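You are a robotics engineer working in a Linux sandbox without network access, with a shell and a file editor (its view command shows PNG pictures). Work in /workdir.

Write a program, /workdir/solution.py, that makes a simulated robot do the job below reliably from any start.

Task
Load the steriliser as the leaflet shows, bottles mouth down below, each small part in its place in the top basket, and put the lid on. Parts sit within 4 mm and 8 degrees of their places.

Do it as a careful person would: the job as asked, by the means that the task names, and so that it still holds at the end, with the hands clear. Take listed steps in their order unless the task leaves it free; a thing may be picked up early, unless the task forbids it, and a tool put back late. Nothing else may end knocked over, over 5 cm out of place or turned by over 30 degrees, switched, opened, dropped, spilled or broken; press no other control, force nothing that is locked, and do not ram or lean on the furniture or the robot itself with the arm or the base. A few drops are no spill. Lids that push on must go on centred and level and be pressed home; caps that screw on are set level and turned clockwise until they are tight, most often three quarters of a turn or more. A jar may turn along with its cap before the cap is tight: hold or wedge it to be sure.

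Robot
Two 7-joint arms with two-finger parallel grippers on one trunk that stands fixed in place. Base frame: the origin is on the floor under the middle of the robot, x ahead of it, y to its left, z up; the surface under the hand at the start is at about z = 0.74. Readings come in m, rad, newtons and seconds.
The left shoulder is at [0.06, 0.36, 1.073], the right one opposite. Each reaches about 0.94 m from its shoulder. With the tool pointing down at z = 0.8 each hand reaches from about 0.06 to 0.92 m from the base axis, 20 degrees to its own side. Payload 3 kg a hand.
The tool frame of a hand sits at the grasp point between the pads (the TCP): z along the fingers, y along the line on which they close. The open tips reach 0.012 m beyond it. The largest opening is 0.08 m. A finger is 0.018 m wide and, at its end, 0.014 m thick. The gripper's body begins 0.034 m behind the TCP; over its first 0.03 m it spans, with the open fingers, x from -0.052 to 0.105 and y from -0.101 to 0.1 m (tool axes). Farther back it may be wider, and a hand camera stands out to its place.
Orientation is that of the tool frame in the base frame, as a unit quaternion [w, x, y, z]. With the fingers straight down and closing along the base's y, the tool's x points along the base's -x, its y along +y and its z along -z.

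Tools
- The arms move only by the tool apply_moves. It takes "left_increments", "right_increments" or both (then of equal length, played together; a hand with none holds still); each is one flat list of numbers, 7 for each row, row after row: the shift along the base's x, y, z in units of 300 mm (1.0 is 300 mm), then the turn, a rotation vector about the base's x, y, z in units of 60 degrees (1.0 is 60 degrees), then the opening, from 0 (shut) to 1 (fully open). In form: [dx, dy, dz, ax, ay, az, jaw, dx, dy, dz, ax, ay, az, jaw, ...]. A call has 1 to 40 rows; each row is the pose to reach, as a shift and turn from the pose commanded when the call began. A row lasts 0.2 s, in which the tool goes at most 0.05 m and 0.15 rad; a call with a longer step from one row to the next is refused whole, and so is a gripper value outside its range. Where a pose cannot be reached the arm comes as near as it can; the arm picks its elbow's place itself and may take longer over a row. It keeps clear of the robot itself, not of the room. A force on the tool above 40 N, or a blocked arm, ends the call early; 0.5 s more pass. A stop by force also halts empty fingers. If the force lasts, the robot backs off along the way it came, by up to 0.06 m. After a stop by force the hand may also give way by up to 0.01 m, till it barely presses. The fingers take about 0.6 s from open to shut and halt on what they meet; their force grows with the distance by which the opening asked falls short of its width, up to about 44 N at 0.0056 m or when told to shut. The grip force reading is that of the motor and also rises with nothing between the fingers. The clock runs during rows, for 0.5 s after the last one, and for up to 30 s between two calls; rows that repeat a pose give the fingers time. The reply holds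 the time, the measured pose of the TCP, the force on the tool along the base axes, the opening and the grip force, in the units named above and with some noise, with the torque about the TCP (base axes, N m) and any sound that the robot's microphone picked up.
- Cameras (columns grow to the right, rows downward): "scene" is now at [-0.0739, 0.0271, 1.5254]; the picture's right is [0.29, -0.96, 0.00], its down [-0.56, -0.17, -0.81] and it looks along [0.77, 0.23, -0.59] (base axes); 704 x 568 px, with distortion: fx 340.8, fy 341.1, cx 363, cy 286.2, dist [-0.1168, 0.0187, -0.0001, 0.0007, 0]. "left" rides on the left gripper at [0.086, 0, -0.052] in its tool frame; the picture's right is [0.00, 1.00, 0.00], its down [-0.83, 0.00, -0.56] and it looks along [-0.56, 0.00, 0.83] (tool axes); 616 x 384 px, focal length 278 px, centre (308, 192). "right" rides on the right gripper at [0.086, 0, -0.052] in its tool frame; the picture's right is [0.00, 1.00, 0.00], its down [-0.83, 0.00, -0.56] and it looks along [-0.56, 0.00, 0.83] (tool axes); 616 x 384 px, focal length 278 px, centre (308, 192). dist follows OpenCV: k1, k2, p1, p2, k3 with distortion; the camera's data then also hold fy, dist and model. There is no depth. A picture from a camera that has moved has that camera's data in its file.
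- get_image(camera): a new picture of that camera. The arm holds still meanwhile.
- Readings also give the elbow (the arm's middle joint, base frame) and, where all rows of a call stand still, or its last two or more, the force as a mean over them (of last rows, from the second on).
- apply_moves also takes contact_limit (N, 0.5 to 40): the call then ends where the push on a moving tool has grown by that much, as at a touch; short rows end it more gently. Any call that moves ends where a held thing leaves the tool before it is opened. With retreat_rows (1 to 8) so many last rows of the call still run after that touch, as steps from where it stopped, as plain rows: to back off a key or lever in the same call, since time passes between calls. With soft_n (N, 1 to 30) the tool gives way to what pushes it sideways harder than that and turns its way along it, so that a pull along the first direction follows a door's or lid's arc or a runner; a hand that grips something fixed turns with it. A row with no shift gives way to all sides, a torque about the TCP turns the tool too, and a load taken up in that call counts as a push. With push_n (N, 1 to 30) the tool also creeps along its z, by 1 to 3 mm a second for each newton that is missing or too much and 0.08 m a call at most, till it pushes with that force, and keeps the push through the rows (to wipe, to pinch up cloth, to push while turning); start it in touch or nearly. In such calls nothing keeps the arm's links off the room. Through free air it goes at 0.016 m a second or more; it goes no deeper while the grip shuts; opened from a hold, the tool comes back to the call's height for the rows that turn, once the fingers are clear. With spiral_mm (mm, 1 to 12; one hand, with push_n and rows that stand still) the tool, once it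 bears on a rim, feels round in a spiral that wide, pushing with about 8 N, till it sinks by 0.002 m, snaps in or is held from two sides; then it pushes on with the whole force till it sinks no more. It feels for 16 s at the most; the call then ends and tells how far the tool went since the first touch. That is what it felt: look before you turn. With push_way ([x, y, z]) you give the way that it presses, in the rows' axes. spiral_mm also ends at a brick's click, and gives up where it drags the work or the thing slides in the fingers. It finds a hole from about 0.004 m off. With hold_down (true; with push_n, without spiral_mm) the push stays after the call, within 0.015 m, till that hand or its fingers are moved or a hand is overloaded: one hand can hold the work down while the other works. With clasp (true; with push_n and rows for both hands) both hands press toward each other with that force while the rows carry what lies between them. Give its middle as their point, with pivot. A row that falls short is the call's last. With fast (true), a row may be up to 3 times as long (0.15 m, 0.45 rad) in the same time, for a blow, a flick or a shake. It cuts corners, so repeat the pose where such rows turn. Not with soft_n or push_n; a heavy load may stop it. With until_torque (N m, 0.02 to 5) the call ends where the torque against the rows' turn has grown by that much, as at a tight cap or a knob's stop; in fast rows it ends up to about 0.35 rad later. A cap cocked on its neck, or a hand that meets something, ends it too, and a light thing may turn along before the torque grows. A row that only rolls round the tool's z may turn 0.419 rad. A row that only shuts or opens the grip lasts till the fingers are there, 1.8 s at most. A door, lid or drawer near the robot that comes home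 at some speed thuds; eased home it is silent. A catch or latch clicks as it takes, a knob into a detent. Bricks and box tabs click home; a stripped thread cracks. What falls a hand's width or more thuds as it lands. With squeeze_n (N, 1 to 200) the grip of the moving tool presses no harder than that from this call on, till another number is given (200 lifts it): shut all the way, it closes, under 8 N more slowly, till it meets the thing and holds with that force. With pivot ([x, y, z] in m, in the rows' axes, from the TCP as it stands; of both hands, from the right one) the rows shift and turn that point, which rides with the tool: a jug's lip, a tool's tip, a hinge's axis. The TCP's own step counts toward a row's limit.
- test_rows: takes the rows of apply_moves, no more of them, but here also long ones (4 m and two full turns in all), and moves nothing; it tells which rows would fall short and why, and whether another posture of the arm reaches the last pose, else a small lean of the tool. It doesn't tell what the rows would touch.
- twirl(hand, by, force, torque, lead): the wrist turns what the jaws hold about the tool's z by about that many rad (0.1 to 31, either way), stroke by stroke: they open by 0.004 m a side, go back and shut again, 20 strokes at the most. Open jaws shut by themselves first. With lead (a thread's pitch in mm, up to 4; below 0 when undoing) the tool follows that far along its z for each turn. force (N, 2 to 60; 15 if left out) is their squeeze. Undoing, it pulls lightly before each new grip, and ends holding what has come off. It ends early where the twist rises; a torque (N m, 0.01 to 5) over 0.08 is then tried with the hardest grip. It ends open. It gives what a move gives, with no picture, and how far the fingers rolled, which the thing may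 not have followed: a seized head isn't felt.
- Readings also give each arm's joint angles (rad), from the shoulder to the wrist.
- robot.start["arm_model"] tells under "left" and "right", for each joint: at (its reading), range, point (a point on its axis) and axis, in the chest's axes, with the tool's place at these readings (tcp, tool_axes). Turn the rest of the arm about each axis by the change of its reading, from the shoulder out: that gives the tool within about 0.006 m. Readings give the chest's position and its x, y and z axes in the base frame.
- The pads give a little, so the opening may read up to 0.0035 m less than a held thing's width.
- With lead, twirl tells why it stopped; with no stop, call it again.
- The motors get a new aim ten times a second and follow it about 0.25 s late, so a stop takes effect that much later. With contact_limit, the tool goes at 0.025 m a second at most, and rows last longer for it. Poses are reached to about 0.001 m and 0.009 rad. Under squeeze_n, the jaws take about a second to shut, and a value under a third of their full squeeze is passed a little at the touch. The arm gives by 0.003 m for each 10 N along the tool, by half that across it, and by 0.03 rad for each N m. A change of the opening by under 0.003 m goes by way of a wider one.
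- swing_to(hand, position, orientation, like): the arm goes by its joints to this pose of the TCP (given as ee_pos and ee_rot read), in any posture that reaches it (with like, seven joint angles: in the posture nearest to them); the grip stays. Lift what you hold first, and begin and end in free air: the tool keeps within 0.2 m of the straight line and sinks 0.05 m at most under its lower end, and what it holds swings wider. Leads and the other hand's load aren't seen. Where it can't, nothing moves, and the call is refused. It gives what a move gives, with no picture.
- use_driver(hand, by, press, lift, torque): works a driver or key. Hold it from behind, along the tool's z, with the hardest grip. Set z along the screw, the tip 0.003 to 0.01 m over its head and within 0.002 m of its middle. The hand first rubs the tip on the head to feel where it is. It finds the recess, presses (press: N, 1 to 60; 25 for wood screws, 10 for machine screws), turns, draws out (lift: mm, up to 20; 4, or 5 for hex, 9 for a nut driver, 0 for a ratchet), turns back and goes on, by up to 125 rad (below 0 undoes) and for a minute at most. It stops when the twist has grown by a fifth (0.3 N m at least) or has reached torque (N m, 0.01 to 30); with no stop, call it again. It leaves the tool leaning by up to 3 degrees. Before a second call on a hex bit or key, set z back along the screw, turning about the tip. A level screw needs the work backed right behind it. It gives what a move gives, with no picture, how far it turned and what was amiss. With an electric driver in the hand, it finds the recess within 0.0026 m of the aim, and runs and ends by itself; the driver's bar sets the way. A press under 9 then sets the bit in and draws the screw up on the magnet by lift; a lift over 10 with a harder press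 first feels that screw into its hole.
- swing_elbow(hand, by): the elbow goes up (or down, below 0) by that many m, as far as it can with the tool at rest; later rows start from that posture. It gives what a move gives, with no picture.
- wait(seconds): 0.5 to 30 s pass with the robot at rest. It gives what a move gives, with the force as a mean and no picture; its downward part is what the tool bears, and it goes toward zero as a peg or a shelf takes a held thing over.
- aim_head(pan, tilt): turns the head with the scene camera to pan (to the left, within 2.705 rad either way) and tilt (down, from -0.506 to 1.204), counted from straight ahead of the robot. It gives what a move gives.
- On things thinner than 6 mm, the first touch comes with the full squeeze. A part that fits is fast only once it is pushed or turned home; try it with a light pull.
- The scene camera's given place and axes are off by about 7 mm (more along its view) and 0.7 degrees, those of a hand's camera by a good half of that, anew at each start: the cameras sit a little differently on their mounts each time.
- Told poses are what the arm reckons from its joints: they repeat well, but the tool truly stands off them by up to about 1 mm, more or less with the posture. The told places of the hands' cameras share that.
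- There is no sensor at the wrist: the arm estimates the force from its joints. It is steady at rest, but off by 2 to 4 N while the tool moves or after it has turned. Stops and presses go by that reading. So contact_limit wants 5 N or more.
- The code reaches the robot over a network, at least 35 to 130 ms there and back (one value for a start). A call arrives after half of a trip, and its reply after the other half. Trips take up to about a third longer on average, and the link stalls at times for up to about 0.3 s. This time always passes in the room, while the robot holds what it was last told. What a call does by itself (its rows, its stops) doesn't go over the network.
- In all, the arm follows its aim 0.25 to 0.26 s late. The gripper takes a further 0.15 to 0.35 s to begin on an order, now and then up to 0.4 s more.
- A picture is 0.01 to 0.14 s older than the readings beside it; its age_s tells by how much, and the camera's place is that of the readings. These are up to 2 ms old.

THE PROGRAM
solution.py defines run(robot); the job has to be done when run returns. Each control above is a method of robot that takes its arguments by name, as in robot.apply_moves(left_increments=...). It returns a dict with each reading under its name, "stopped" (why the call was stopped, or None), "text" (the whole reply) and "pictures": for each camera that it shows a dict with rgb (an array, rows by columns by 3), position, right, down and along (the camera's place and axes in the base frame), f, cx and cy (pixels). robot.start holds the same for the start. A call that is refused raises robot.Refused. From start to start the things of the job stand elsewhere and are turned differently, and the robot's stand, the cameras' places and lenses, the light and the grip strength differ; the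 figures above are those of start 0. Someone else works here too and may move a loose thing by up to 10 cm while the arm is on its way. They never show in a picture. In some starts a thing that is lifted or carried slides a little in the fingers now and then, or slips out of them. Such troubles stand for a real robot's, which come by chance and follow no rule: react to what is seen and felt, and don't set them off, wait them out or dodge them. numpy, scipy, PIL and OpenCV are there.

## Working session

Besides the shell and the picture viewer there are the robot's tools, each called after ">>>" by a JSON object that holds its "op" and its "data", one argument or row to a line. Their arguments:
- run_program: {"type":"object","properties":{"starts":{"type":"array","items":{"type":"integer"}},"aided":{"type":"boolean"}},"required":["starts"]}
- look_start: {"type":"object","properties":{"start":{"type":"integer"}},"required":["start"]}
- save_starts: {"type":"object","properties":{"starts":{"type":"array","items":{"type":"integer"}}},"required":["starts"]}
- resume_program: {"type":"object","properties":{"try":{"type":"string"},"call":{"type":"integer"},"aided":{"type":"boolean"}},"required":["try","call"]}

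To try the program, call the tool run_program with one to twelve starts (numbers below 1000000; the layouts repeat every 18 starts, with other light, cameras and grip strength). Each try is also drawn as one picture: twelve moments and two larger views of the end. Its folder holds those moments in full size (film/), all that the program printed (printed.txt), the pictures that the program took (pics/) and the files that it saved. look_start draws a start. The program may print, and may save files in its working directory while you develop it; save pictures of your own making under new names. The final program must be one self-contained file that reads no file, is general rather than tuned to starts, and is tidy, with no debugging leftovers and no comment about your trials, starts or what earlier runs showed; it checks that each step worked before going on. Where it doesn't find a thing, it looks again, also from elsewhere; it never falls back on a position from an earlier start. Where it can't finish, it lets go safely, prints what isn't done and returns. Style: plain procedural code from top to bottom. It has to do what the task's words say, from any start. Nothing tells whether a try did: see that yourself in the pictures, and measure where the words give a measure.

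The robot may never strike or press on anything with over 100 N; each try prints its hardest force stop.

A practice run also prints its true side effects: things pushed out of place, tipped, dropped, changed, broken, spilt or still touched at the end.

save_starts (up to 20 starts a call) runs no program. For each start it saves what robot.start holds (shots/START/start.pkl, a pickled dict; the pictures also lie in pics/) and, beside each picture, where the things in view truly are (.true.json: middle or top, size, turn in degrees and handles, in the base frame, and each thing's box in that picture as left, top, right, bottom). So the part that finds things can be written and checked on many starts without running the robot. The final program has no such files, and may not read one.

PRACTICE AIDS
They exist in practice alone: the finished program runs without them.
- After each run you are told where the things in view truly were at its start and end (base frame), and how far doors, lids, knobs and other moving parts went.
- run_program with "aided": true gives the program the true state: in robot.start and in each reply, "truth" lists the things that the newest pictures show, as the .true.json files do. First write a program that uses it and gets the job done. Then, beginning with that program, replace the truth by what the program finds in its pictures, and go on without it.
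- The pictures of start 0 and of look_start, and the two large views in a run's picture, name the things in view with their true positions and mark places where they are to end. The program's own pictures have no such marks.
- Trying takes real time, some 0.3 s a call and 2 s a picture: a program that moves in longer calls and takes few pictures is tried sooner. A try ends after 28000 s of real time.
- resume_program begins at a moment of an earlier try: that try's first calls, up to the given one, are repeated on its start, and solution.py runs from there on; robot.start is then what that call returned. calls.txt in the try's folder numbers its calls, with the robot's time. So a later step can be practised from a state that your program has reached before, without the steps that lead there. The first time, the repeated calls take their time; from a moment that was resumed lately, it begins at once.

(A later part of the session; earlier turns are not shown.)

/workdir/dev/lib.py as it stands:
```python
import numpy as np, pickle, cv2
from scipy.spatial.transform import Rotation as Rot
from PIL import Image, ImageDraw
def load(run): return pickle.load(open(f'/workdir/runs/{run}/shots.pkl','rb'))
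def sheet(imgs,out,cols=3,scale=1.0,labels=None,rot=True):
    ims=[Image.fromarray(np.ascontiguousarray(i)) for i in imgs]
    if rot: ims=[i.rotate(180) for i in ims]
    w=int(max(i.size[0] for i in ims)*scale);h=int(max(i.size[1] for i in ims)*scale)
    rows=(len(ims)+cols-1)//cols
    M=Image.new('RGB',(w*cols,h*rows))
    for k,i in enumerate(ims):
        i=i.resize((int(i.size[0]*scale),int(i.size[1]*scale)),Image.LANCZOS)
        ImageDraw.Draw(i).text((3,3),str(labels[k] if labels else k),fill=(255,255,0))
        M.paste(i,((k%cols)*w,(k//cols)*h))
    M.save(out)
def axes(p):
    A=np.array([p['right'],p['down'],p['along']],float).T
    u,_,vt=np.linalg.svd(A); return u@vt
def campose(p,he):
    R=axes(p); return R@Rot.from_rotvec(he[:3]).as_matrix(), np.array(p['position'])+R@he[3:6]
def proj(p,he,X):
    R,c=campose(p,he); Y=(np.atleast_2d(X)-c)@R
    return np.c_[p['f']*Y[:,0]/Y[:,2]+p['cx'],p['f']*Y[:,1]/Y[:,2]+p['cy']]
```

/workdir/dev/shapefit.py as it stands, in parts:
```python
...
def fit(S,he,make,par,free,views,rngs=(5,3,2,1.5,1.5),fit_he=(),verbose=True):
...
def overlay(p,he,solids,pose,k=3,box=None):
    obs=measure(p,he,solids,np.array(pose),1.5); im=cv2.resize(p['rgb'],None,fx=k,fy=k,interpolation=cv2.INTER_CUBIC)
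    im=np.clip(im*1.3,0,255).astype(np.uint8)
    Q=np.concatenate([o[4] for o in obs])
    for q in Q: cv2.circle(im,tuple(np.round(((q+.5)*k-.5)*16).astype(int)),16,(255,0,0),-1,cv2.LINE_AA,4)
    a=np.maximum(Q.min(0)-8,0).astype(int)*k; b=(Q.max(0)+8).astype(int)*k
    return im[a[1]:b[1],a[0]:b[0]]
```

View /workdir/pics/s1.png

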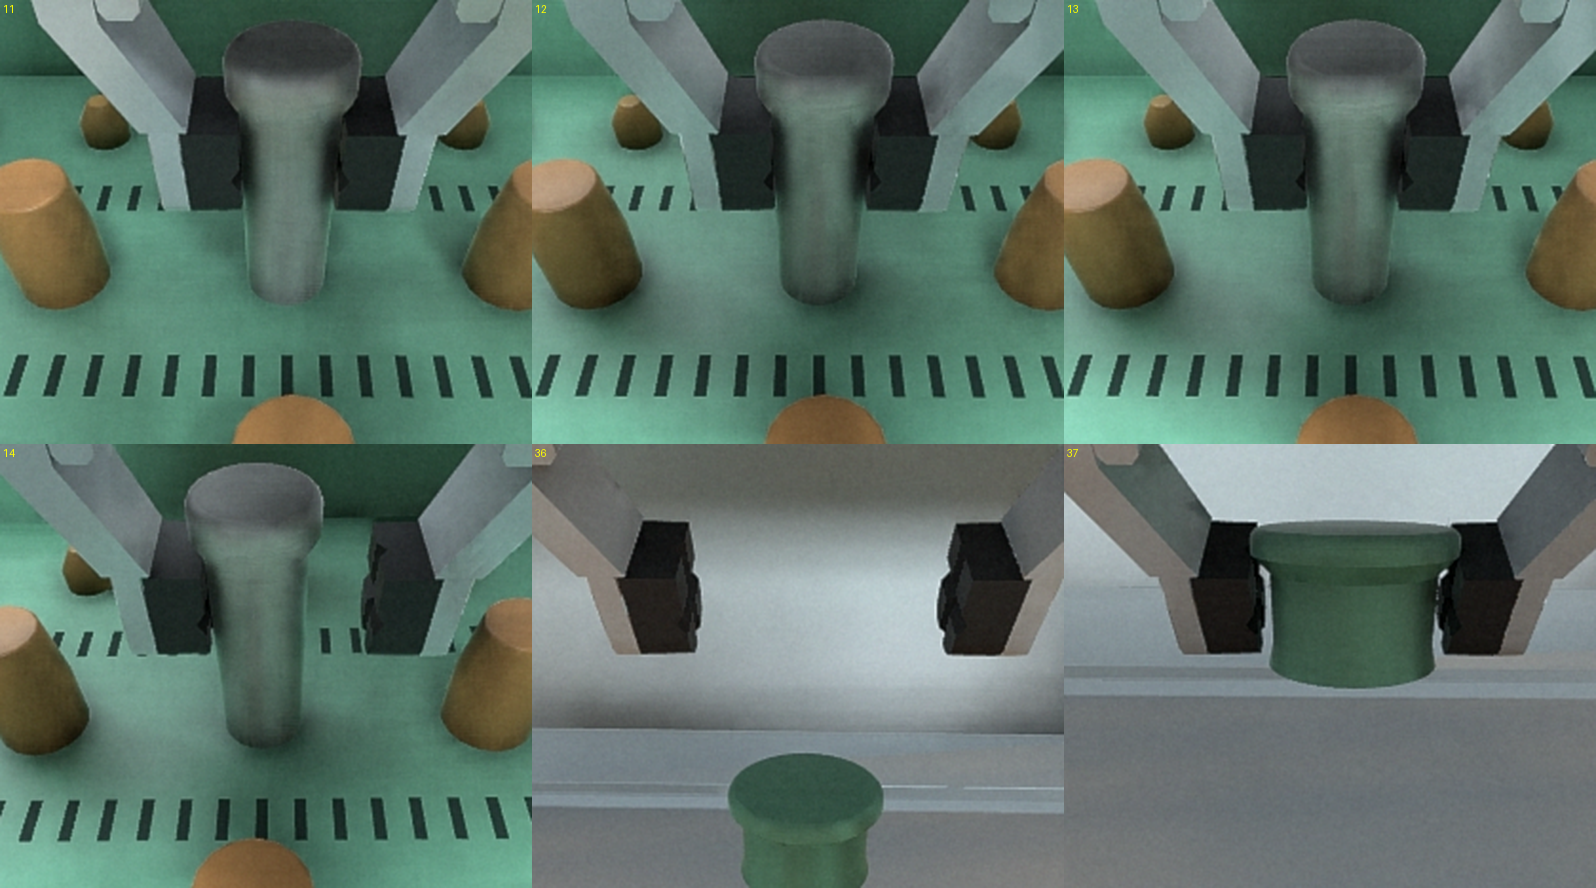

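```bash
cd /workdir; cat dev/rect.py; ls runs/005_start0/pics | head -5; python3 -c "
import sys,json; sys.path.insert(0,'dev')
from lib import *
seen={}
for r in ('003_start0','004_start0','005_start0'):
  for p in load(r):
    for t in p['truth'] or []:
        seen.setdefault(t['name'],t)
for k,t in seen.items(): print({a:b for a,b in t.items() if a!='box'})
S=load('005_start0'); p=S[27]; print(p['state']['right_ee_pos'],p['state']['right_ee_rot'],p['position'],p['along'])
he=pickle.load(open('dev/he0b.pkl','rb'))
c=np.array(p['state']['right_ee_pos'])
g=np.mgrid[12:-55:-0.1,-30:30:0.1]; X=c+np.stack([g[1],0*g[1],g[0]],-1).reshape(-1,3)/1000
q=proj(p,he['left'],X).reshape(*g[0].shape,2).astype(np.float32)
im=cv2.remap(np.clip(p['rgb']*1.8,0,255).astype(np.uint8),q[...,0],q[...,1],cv2.INTER_CUBIC)
for z in range(10,-55,-5): cv2.line(im,(0,(12-z)*10),(30,(12-z)*10),(255,255,0)); cv2.putText(im,str(z),(32,(12-z)*10+4),0,0.4,(255,255,0))
for x in range(-25,30,5): cv2.line(im,((x+30)*10,640),((x+30)*10,670),(255,255,0))
S=load('003_start0')
def top(p,z):
    g=np.mgrid[900:510:-0.58,-50:-400:-0.58]; X=np.stack([g[0],g[1],0*g[0]+z],-1).reshape(-1,3)/1000
    q=proj(p,he['right'],X).reshape(*g[0].shape,2).astype(np.float32)
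    im=cv2.remap(np.clip(p['rgb']*1.5,0,255).astype(np.uint8),q[...,0],q[...,1],cv2.INTER_CUBIC)
    for x in range(520,900,20): cv2.putText(im,'-%d'%x,(0,int((900-x)/0.58)+4),0,0.4,(255,255,0))
    for y in range(-60,-400,-20): cv2.line(im,(int((-50-y)/0.58),655),(int((-50-y)/0.58),672),(255,255,0))
    return im
sheet([im,top(S[22],750),np.clip(load('005_start0')[5]['rgb'][::-1,::-1]*1.4,0,255).astype(np.uint8)],'pics/s1.png',cols=3,scale=0.9,rot=False)
"
```

```text
import sys; sys.path.insert(0,'/workdir/dev')
from lib import *
def toolpose(st,h):
    q=st[h+'_ee_rot']; return np.array(st[h+'_ee_pos']),Rot.from_quat([q[1],q[2],q[3],q[0]])
def rectify(p,he,origin,ax,ay,xr,yr,k=4,grid=10,gain=1.5):
    xs=np.arange(xr[0],xr[1],1/k); ys=np.arange(yr[0],yr[1],1/k); X,Y=np.meshgrid(xs,ys)
    P=origin+X.reshape(-1,1)/1000*np.array(ax)+Y.reshape(-1,1)/1000*np.array(ay); q=proj(p,he,P).reshape(*X.shape,2).astype(np.float32)
    im=np.clip(cv2.remap(p['rgb'],q[...,0],q[...,1],cv2.INTER_CUBIC)*gain,0,255).astype(np.uint8)
    ov=im.copy()
    for x in range(int(np.ceil(xr[0]/grid))*grid,xr[1],grid): cv2.line(ov,(int((x-xr[0])*k),0),(int((x-xr[0])*k),9999),(255,0,0) if x%(5*grid)==0 else (0,255,255),1)
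    for y in range(int(np.ceil(yr[0]/grid))*grid,yr[1],grid): cv2.line(ov,(0,int((y-yr[0])*k)),(9999,int((y-yr[0])*k)),(255,0,0) if y%(5*grid)==0 else (0,255,255),1)
    return cv2.addWeighted(im,0.7,ov,0.3,0)
if __name__=='__main__':
    S=load('004_start0'); he=pickle.load(open('/workdir/dev/he0.pkl','rb')); ims=[]
    for i,a in ((5,[1,0,0]),(13,[1,0,0]),(11,[0,1,0]),(6,[0,1,0])):
        t,R=toolpose(S[i]['state'],'right'); ims.append(rectify(S[i],he['left'],t,R.apply(a),R.apply([0,0,1]),(-120,120),(-150,20),3.5))
    t,R=toolpose(S[18]['state'],'left')
    ims.append(rectify(S[18],he['right'],t+R.apply([0,-0.118,0]),R.apply([1,0,0]),R.apply([0,0,1]),(-120,120),(0,60),3.5))
    ims.append(cv2.resize(S[17]['rgb'][::-1,::-1][10:130,400:520],None,fx=5,fy=5,interpolation=cv2.INTER_CUBIC)*2)
    sheet(ims,'/workdir/pics/a.png',2,rot=False)
    # sill edges: rows in the middle column
    for i in (19,20):
        g=S[i]['rgb'][:,300:316].mean((1,2)); d=abs(np.diff(g)); print(i,[(r,int(d[r])) for r in range(200,382) if d[r]>6 and d[r]>=d[r-1] and d[r]>=d[r+1]],campose(S[i],he['left']))
000_left.json
000_left.png
000_right.json
000_right.png
000_scene.json
{'name': 'steriliser base', 'centre': [0.606, 0.108, 0.818], 'size': [0.28, 0.19, 0.156], 'yaw': -77.0, 'tilt': 0, 'foot_top_z': [0.74, 0.896]}
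{'name': 'washed bottle', 'centre': [0.828, -0.112, 0.794], 'size': [0.048, 0.048, 0.1], 'yaw': -90.0, 'tilt': 0, 'foot_top_z': [0.744, 0.844]}
{'name': 'washed hood', 'centre': [0.764, -0.112, 0.765], 'size': [0.042, 0.042, 0.043], 'yaw': -90.0, 'tilt': 0, 'foot_top_z': [0.744, 0.787]}
{'name': 'washed ring', 'centre': [0.7, -0.112, 0.754], 'size': [0.042, 0.042, 0.02], 'yaw': -90.0, 'tilt': 0, 'foot_top_z': [0.744, 0.764]}
{'name': 'latex teat', 'centre': [0.636, -0.112, 0.763], 'size': [0.032, 0.03, 0.038], 'yaw': -90.0, 'tilt': 0, 'foot_top_z': [0.744, 0.782]}
[0.4197, -0.1001, 0.9901] [0.0, 0.001, 1.0, -0.002] [0.4203 0.0994 0.9651] [-2.0e-04 -1.0e+00  1.2e-03]
```

View /workdir/pics/s1.png

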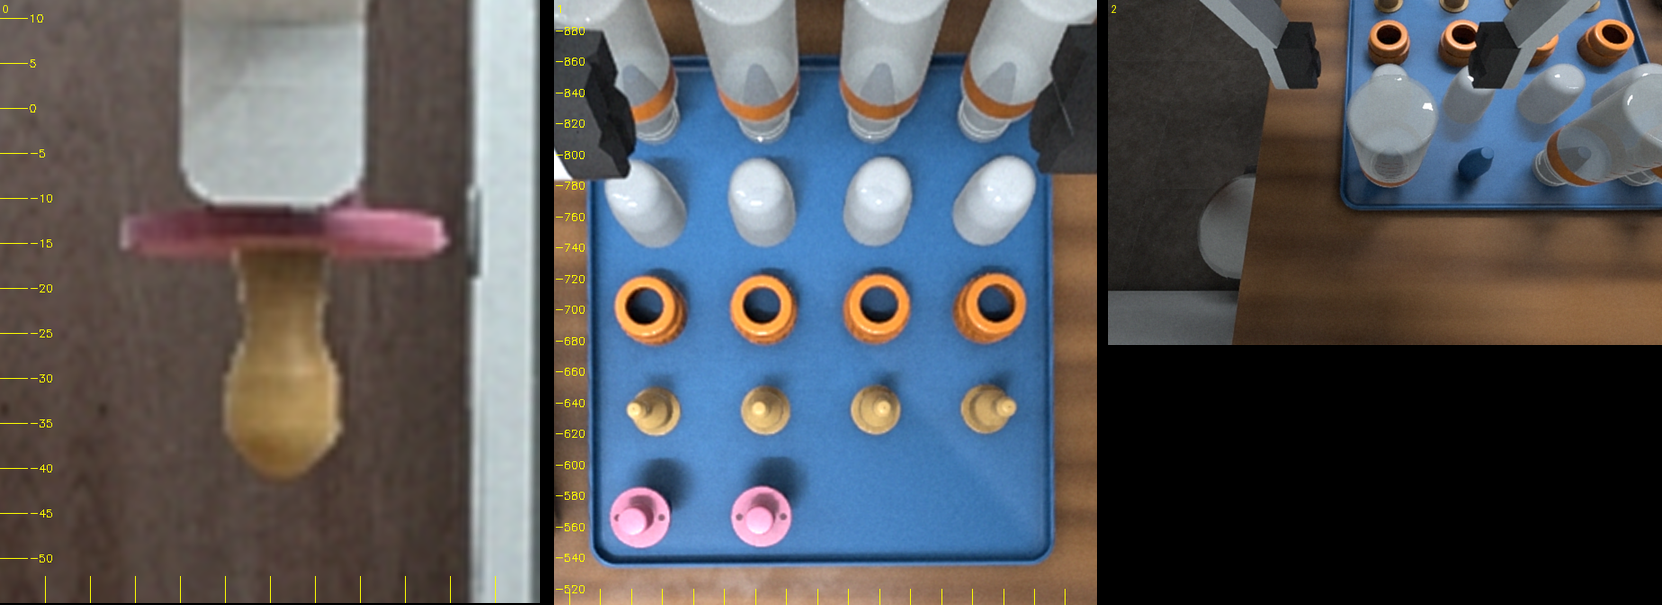

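```bash
cd /workdir; cat > dev/fit4.py <<'EOF'
from shapefit import *
S=load('003_start0'); he=pickle.load(open('/workdir/dev/he0b.pkl','rb'))
S5=load('005_start0'); n0=len(S); S=S+S5
def mat(q):
    prof=[(0,0),(q['R'],0),(q['R'],q['h']),(q['R']-q['t'],q['h']),(q['R']-q['t'],4),(0,4)]
    return [dict(c=(0,0),core=(q['a']-q['R'],q['b']-q['R']),prof=prof,crease=[])],[q['x']/1000,q['y']/1000,0.74,q['yaw']]
par,_=fit(S,he,mat,dict(R=14,h=9,t=3,a=150,b=165,x=700,y=-222,yaw=-90),['R','h','t','a','b','x','y','yaw'],list(range(19,28)))
ims=[overlay(S[25],he['right'],*mat(par),k=2)]
def soo(q):
    prof=[(0,0),(4,2),(6.3,6),(6.4,10),(4.6,16),(4.6,q['z0']),(q['rs']-1,q['z0']),(q['rs'],q['z0']+1),(q['rs'],q['z1']-1),(q['rs']-1,q['z1']),(q['rk'],q['z1']),(q['rk2'],q['zt']-1.2),(q['rk2']-1.2,q['zt']),(0,q['zt'])]
    return [dict(c=(0,0),prof=prof,skip=[1,2,3,4]),dict(c=(0,0),prof=[(0,0),(q['rc'],0),(q['rc2'],q['z0']),(0,q['z0'])])],[q['x']/1000,q['y']/1000,0.745,0]
par,_=fit(S,he,soo,dict(z0=25.5,z1=29.5,rs=18,rk=8,rk2=8,zt=42,x=572,y=-184,rc=9.7,rc2=9.7),['z0','z1','rs','rk','rk2','zt','x','y','rc','rc2'],list(range(19,28)))
ims.append(overlay(S[25],he['right'],*soo(par),k=5))
def bot(q):
    body=dict(c=(0,0),prof=[(0,0),(q['rn'],0),(q['rn'],q['zn']),(q['r']-1.5,q['zs']-4),(q['r'],q['zs']),(q['r'],q['h']-q['f']),(q['r']-0.3*q['f'],q['h']-0.3*q['f']),(q['r']-q['f'],q['h']),(0,q['h'])])
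    band=dict(c=(0,0),prof=[(0,q['b0']),(q['r']+.3,q['b0']),(q['r']+.3,q['b1']),(0,q['b1'])],crease=[2])
    return [body,band],[q['x']/1000,q['y']/1000,0.744,0]
par,_=fit(S,he,bot,dict(rn=16.5,zn=13,zs=27,r=24,h=100,f=5,b0=29.4,b1=36,x=828,y=-256),['rn','zn','zs','r','f','b0','b1','x','y'],list(range(19,28))+[n0,n0+1,n0+5,n0+6][:2],rngs=(3,2,1.5,1.5))
ims.append(overlay(S[n0+1],he['right'],*bot(par),k=2))
def peg(q):
    return [dict(c=(0,0),prof=[(0,0),(q['r0'],0),(q['r0'],q['z0']),(q['r1'],q['z1']),(0,q['z1'])])],[0.828,-0.256,0.744,0]
par,_=fit(S,he,peg,dict(r0=11.6,z0=21,r1=5.5,z1=44),['r0','z0','r1','z1'],[n0+5,n0+6,n0+15],rngs=(3,2,1.5,1.5))
ims.append(overlay(S[n0+5],he['right'],*peg(par),k=5))
sheet(ims,'/workdir/pics/s1.png',2,scale=0.7)
# leaflet corners
S4=load('004_start0')
def ray(p,u,v):
    R,c=campose(p,he[p['cam']]); u=615-u; v=383-v; d=R@[(u-p['cx'])/p['f'],(v-p['cy'])/p['f'],1]; return c,d/np.linalg.norm(d)
def tri(*r):
    A=sum(np.eye(3)-np.outer(d,d) for c,d in r); b=sum((np.eye(3)-np.outer(d,d))@c for c,d in r); return np.linalg.solve(A,b)
tl=tri(ray(S4[19],484/1.3,251/1.3),ray(S4[20],202/1.3,142/1.3)); print('top left',tl)
c,d=ray(S4[20],708/1.3,146/1.3); print('top right',c+d*(tl[2]-c[2])/d[2])
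c,d=ray(S[9],371,222); print('bottom left',c+d*(0.743-c[2])/d[2])
c,d=ray(S[19],798-616,876-768); print('bottom right',c+d*(0.743-c[2])/d[2])
EOF
cd dev; python3 fit4.py
```

```text
n 2001 med 0.46 {'R': 11.95, 'h': 11.8, 't': 0.52, 'a': 148.77, 'b': 162.53, 'x': 699.0, 'y': -221.64, 'yaw': -89.66}
n 591 med 0.60 {'z0': 26.53, 'z1': 30.18, 'rs': 17.81, 'rk': 7.5, 'rk2': 7.45, 'zt': 42.0, 'x': 571.55, 'y': -185.48, 'rc': 9.95, 'rc2': 10.3}
n 1597 med 0.45 {'rn': 16.23, 'zn': 11.94, 'zs': 32.83, 'r': 23.88, 'f': 2.32, 'b0': 30.07, 'b1': 34.62, 'x': 827.68, 'y': -256.62}
n 104 med 0.26 {'r0': 10.6, 'z0': 21.84, 'r1': 5.02, 'z1': 41.57}
top left [0.95925535 0.36671659 1.00443781]
top right [ 0.95450262 -0.046496    1.00443781]
bottom left [0.81380005 0.36279133 0.743     ]
bottom right [ 0.81137622 -0.05481018  0.743     ]
```

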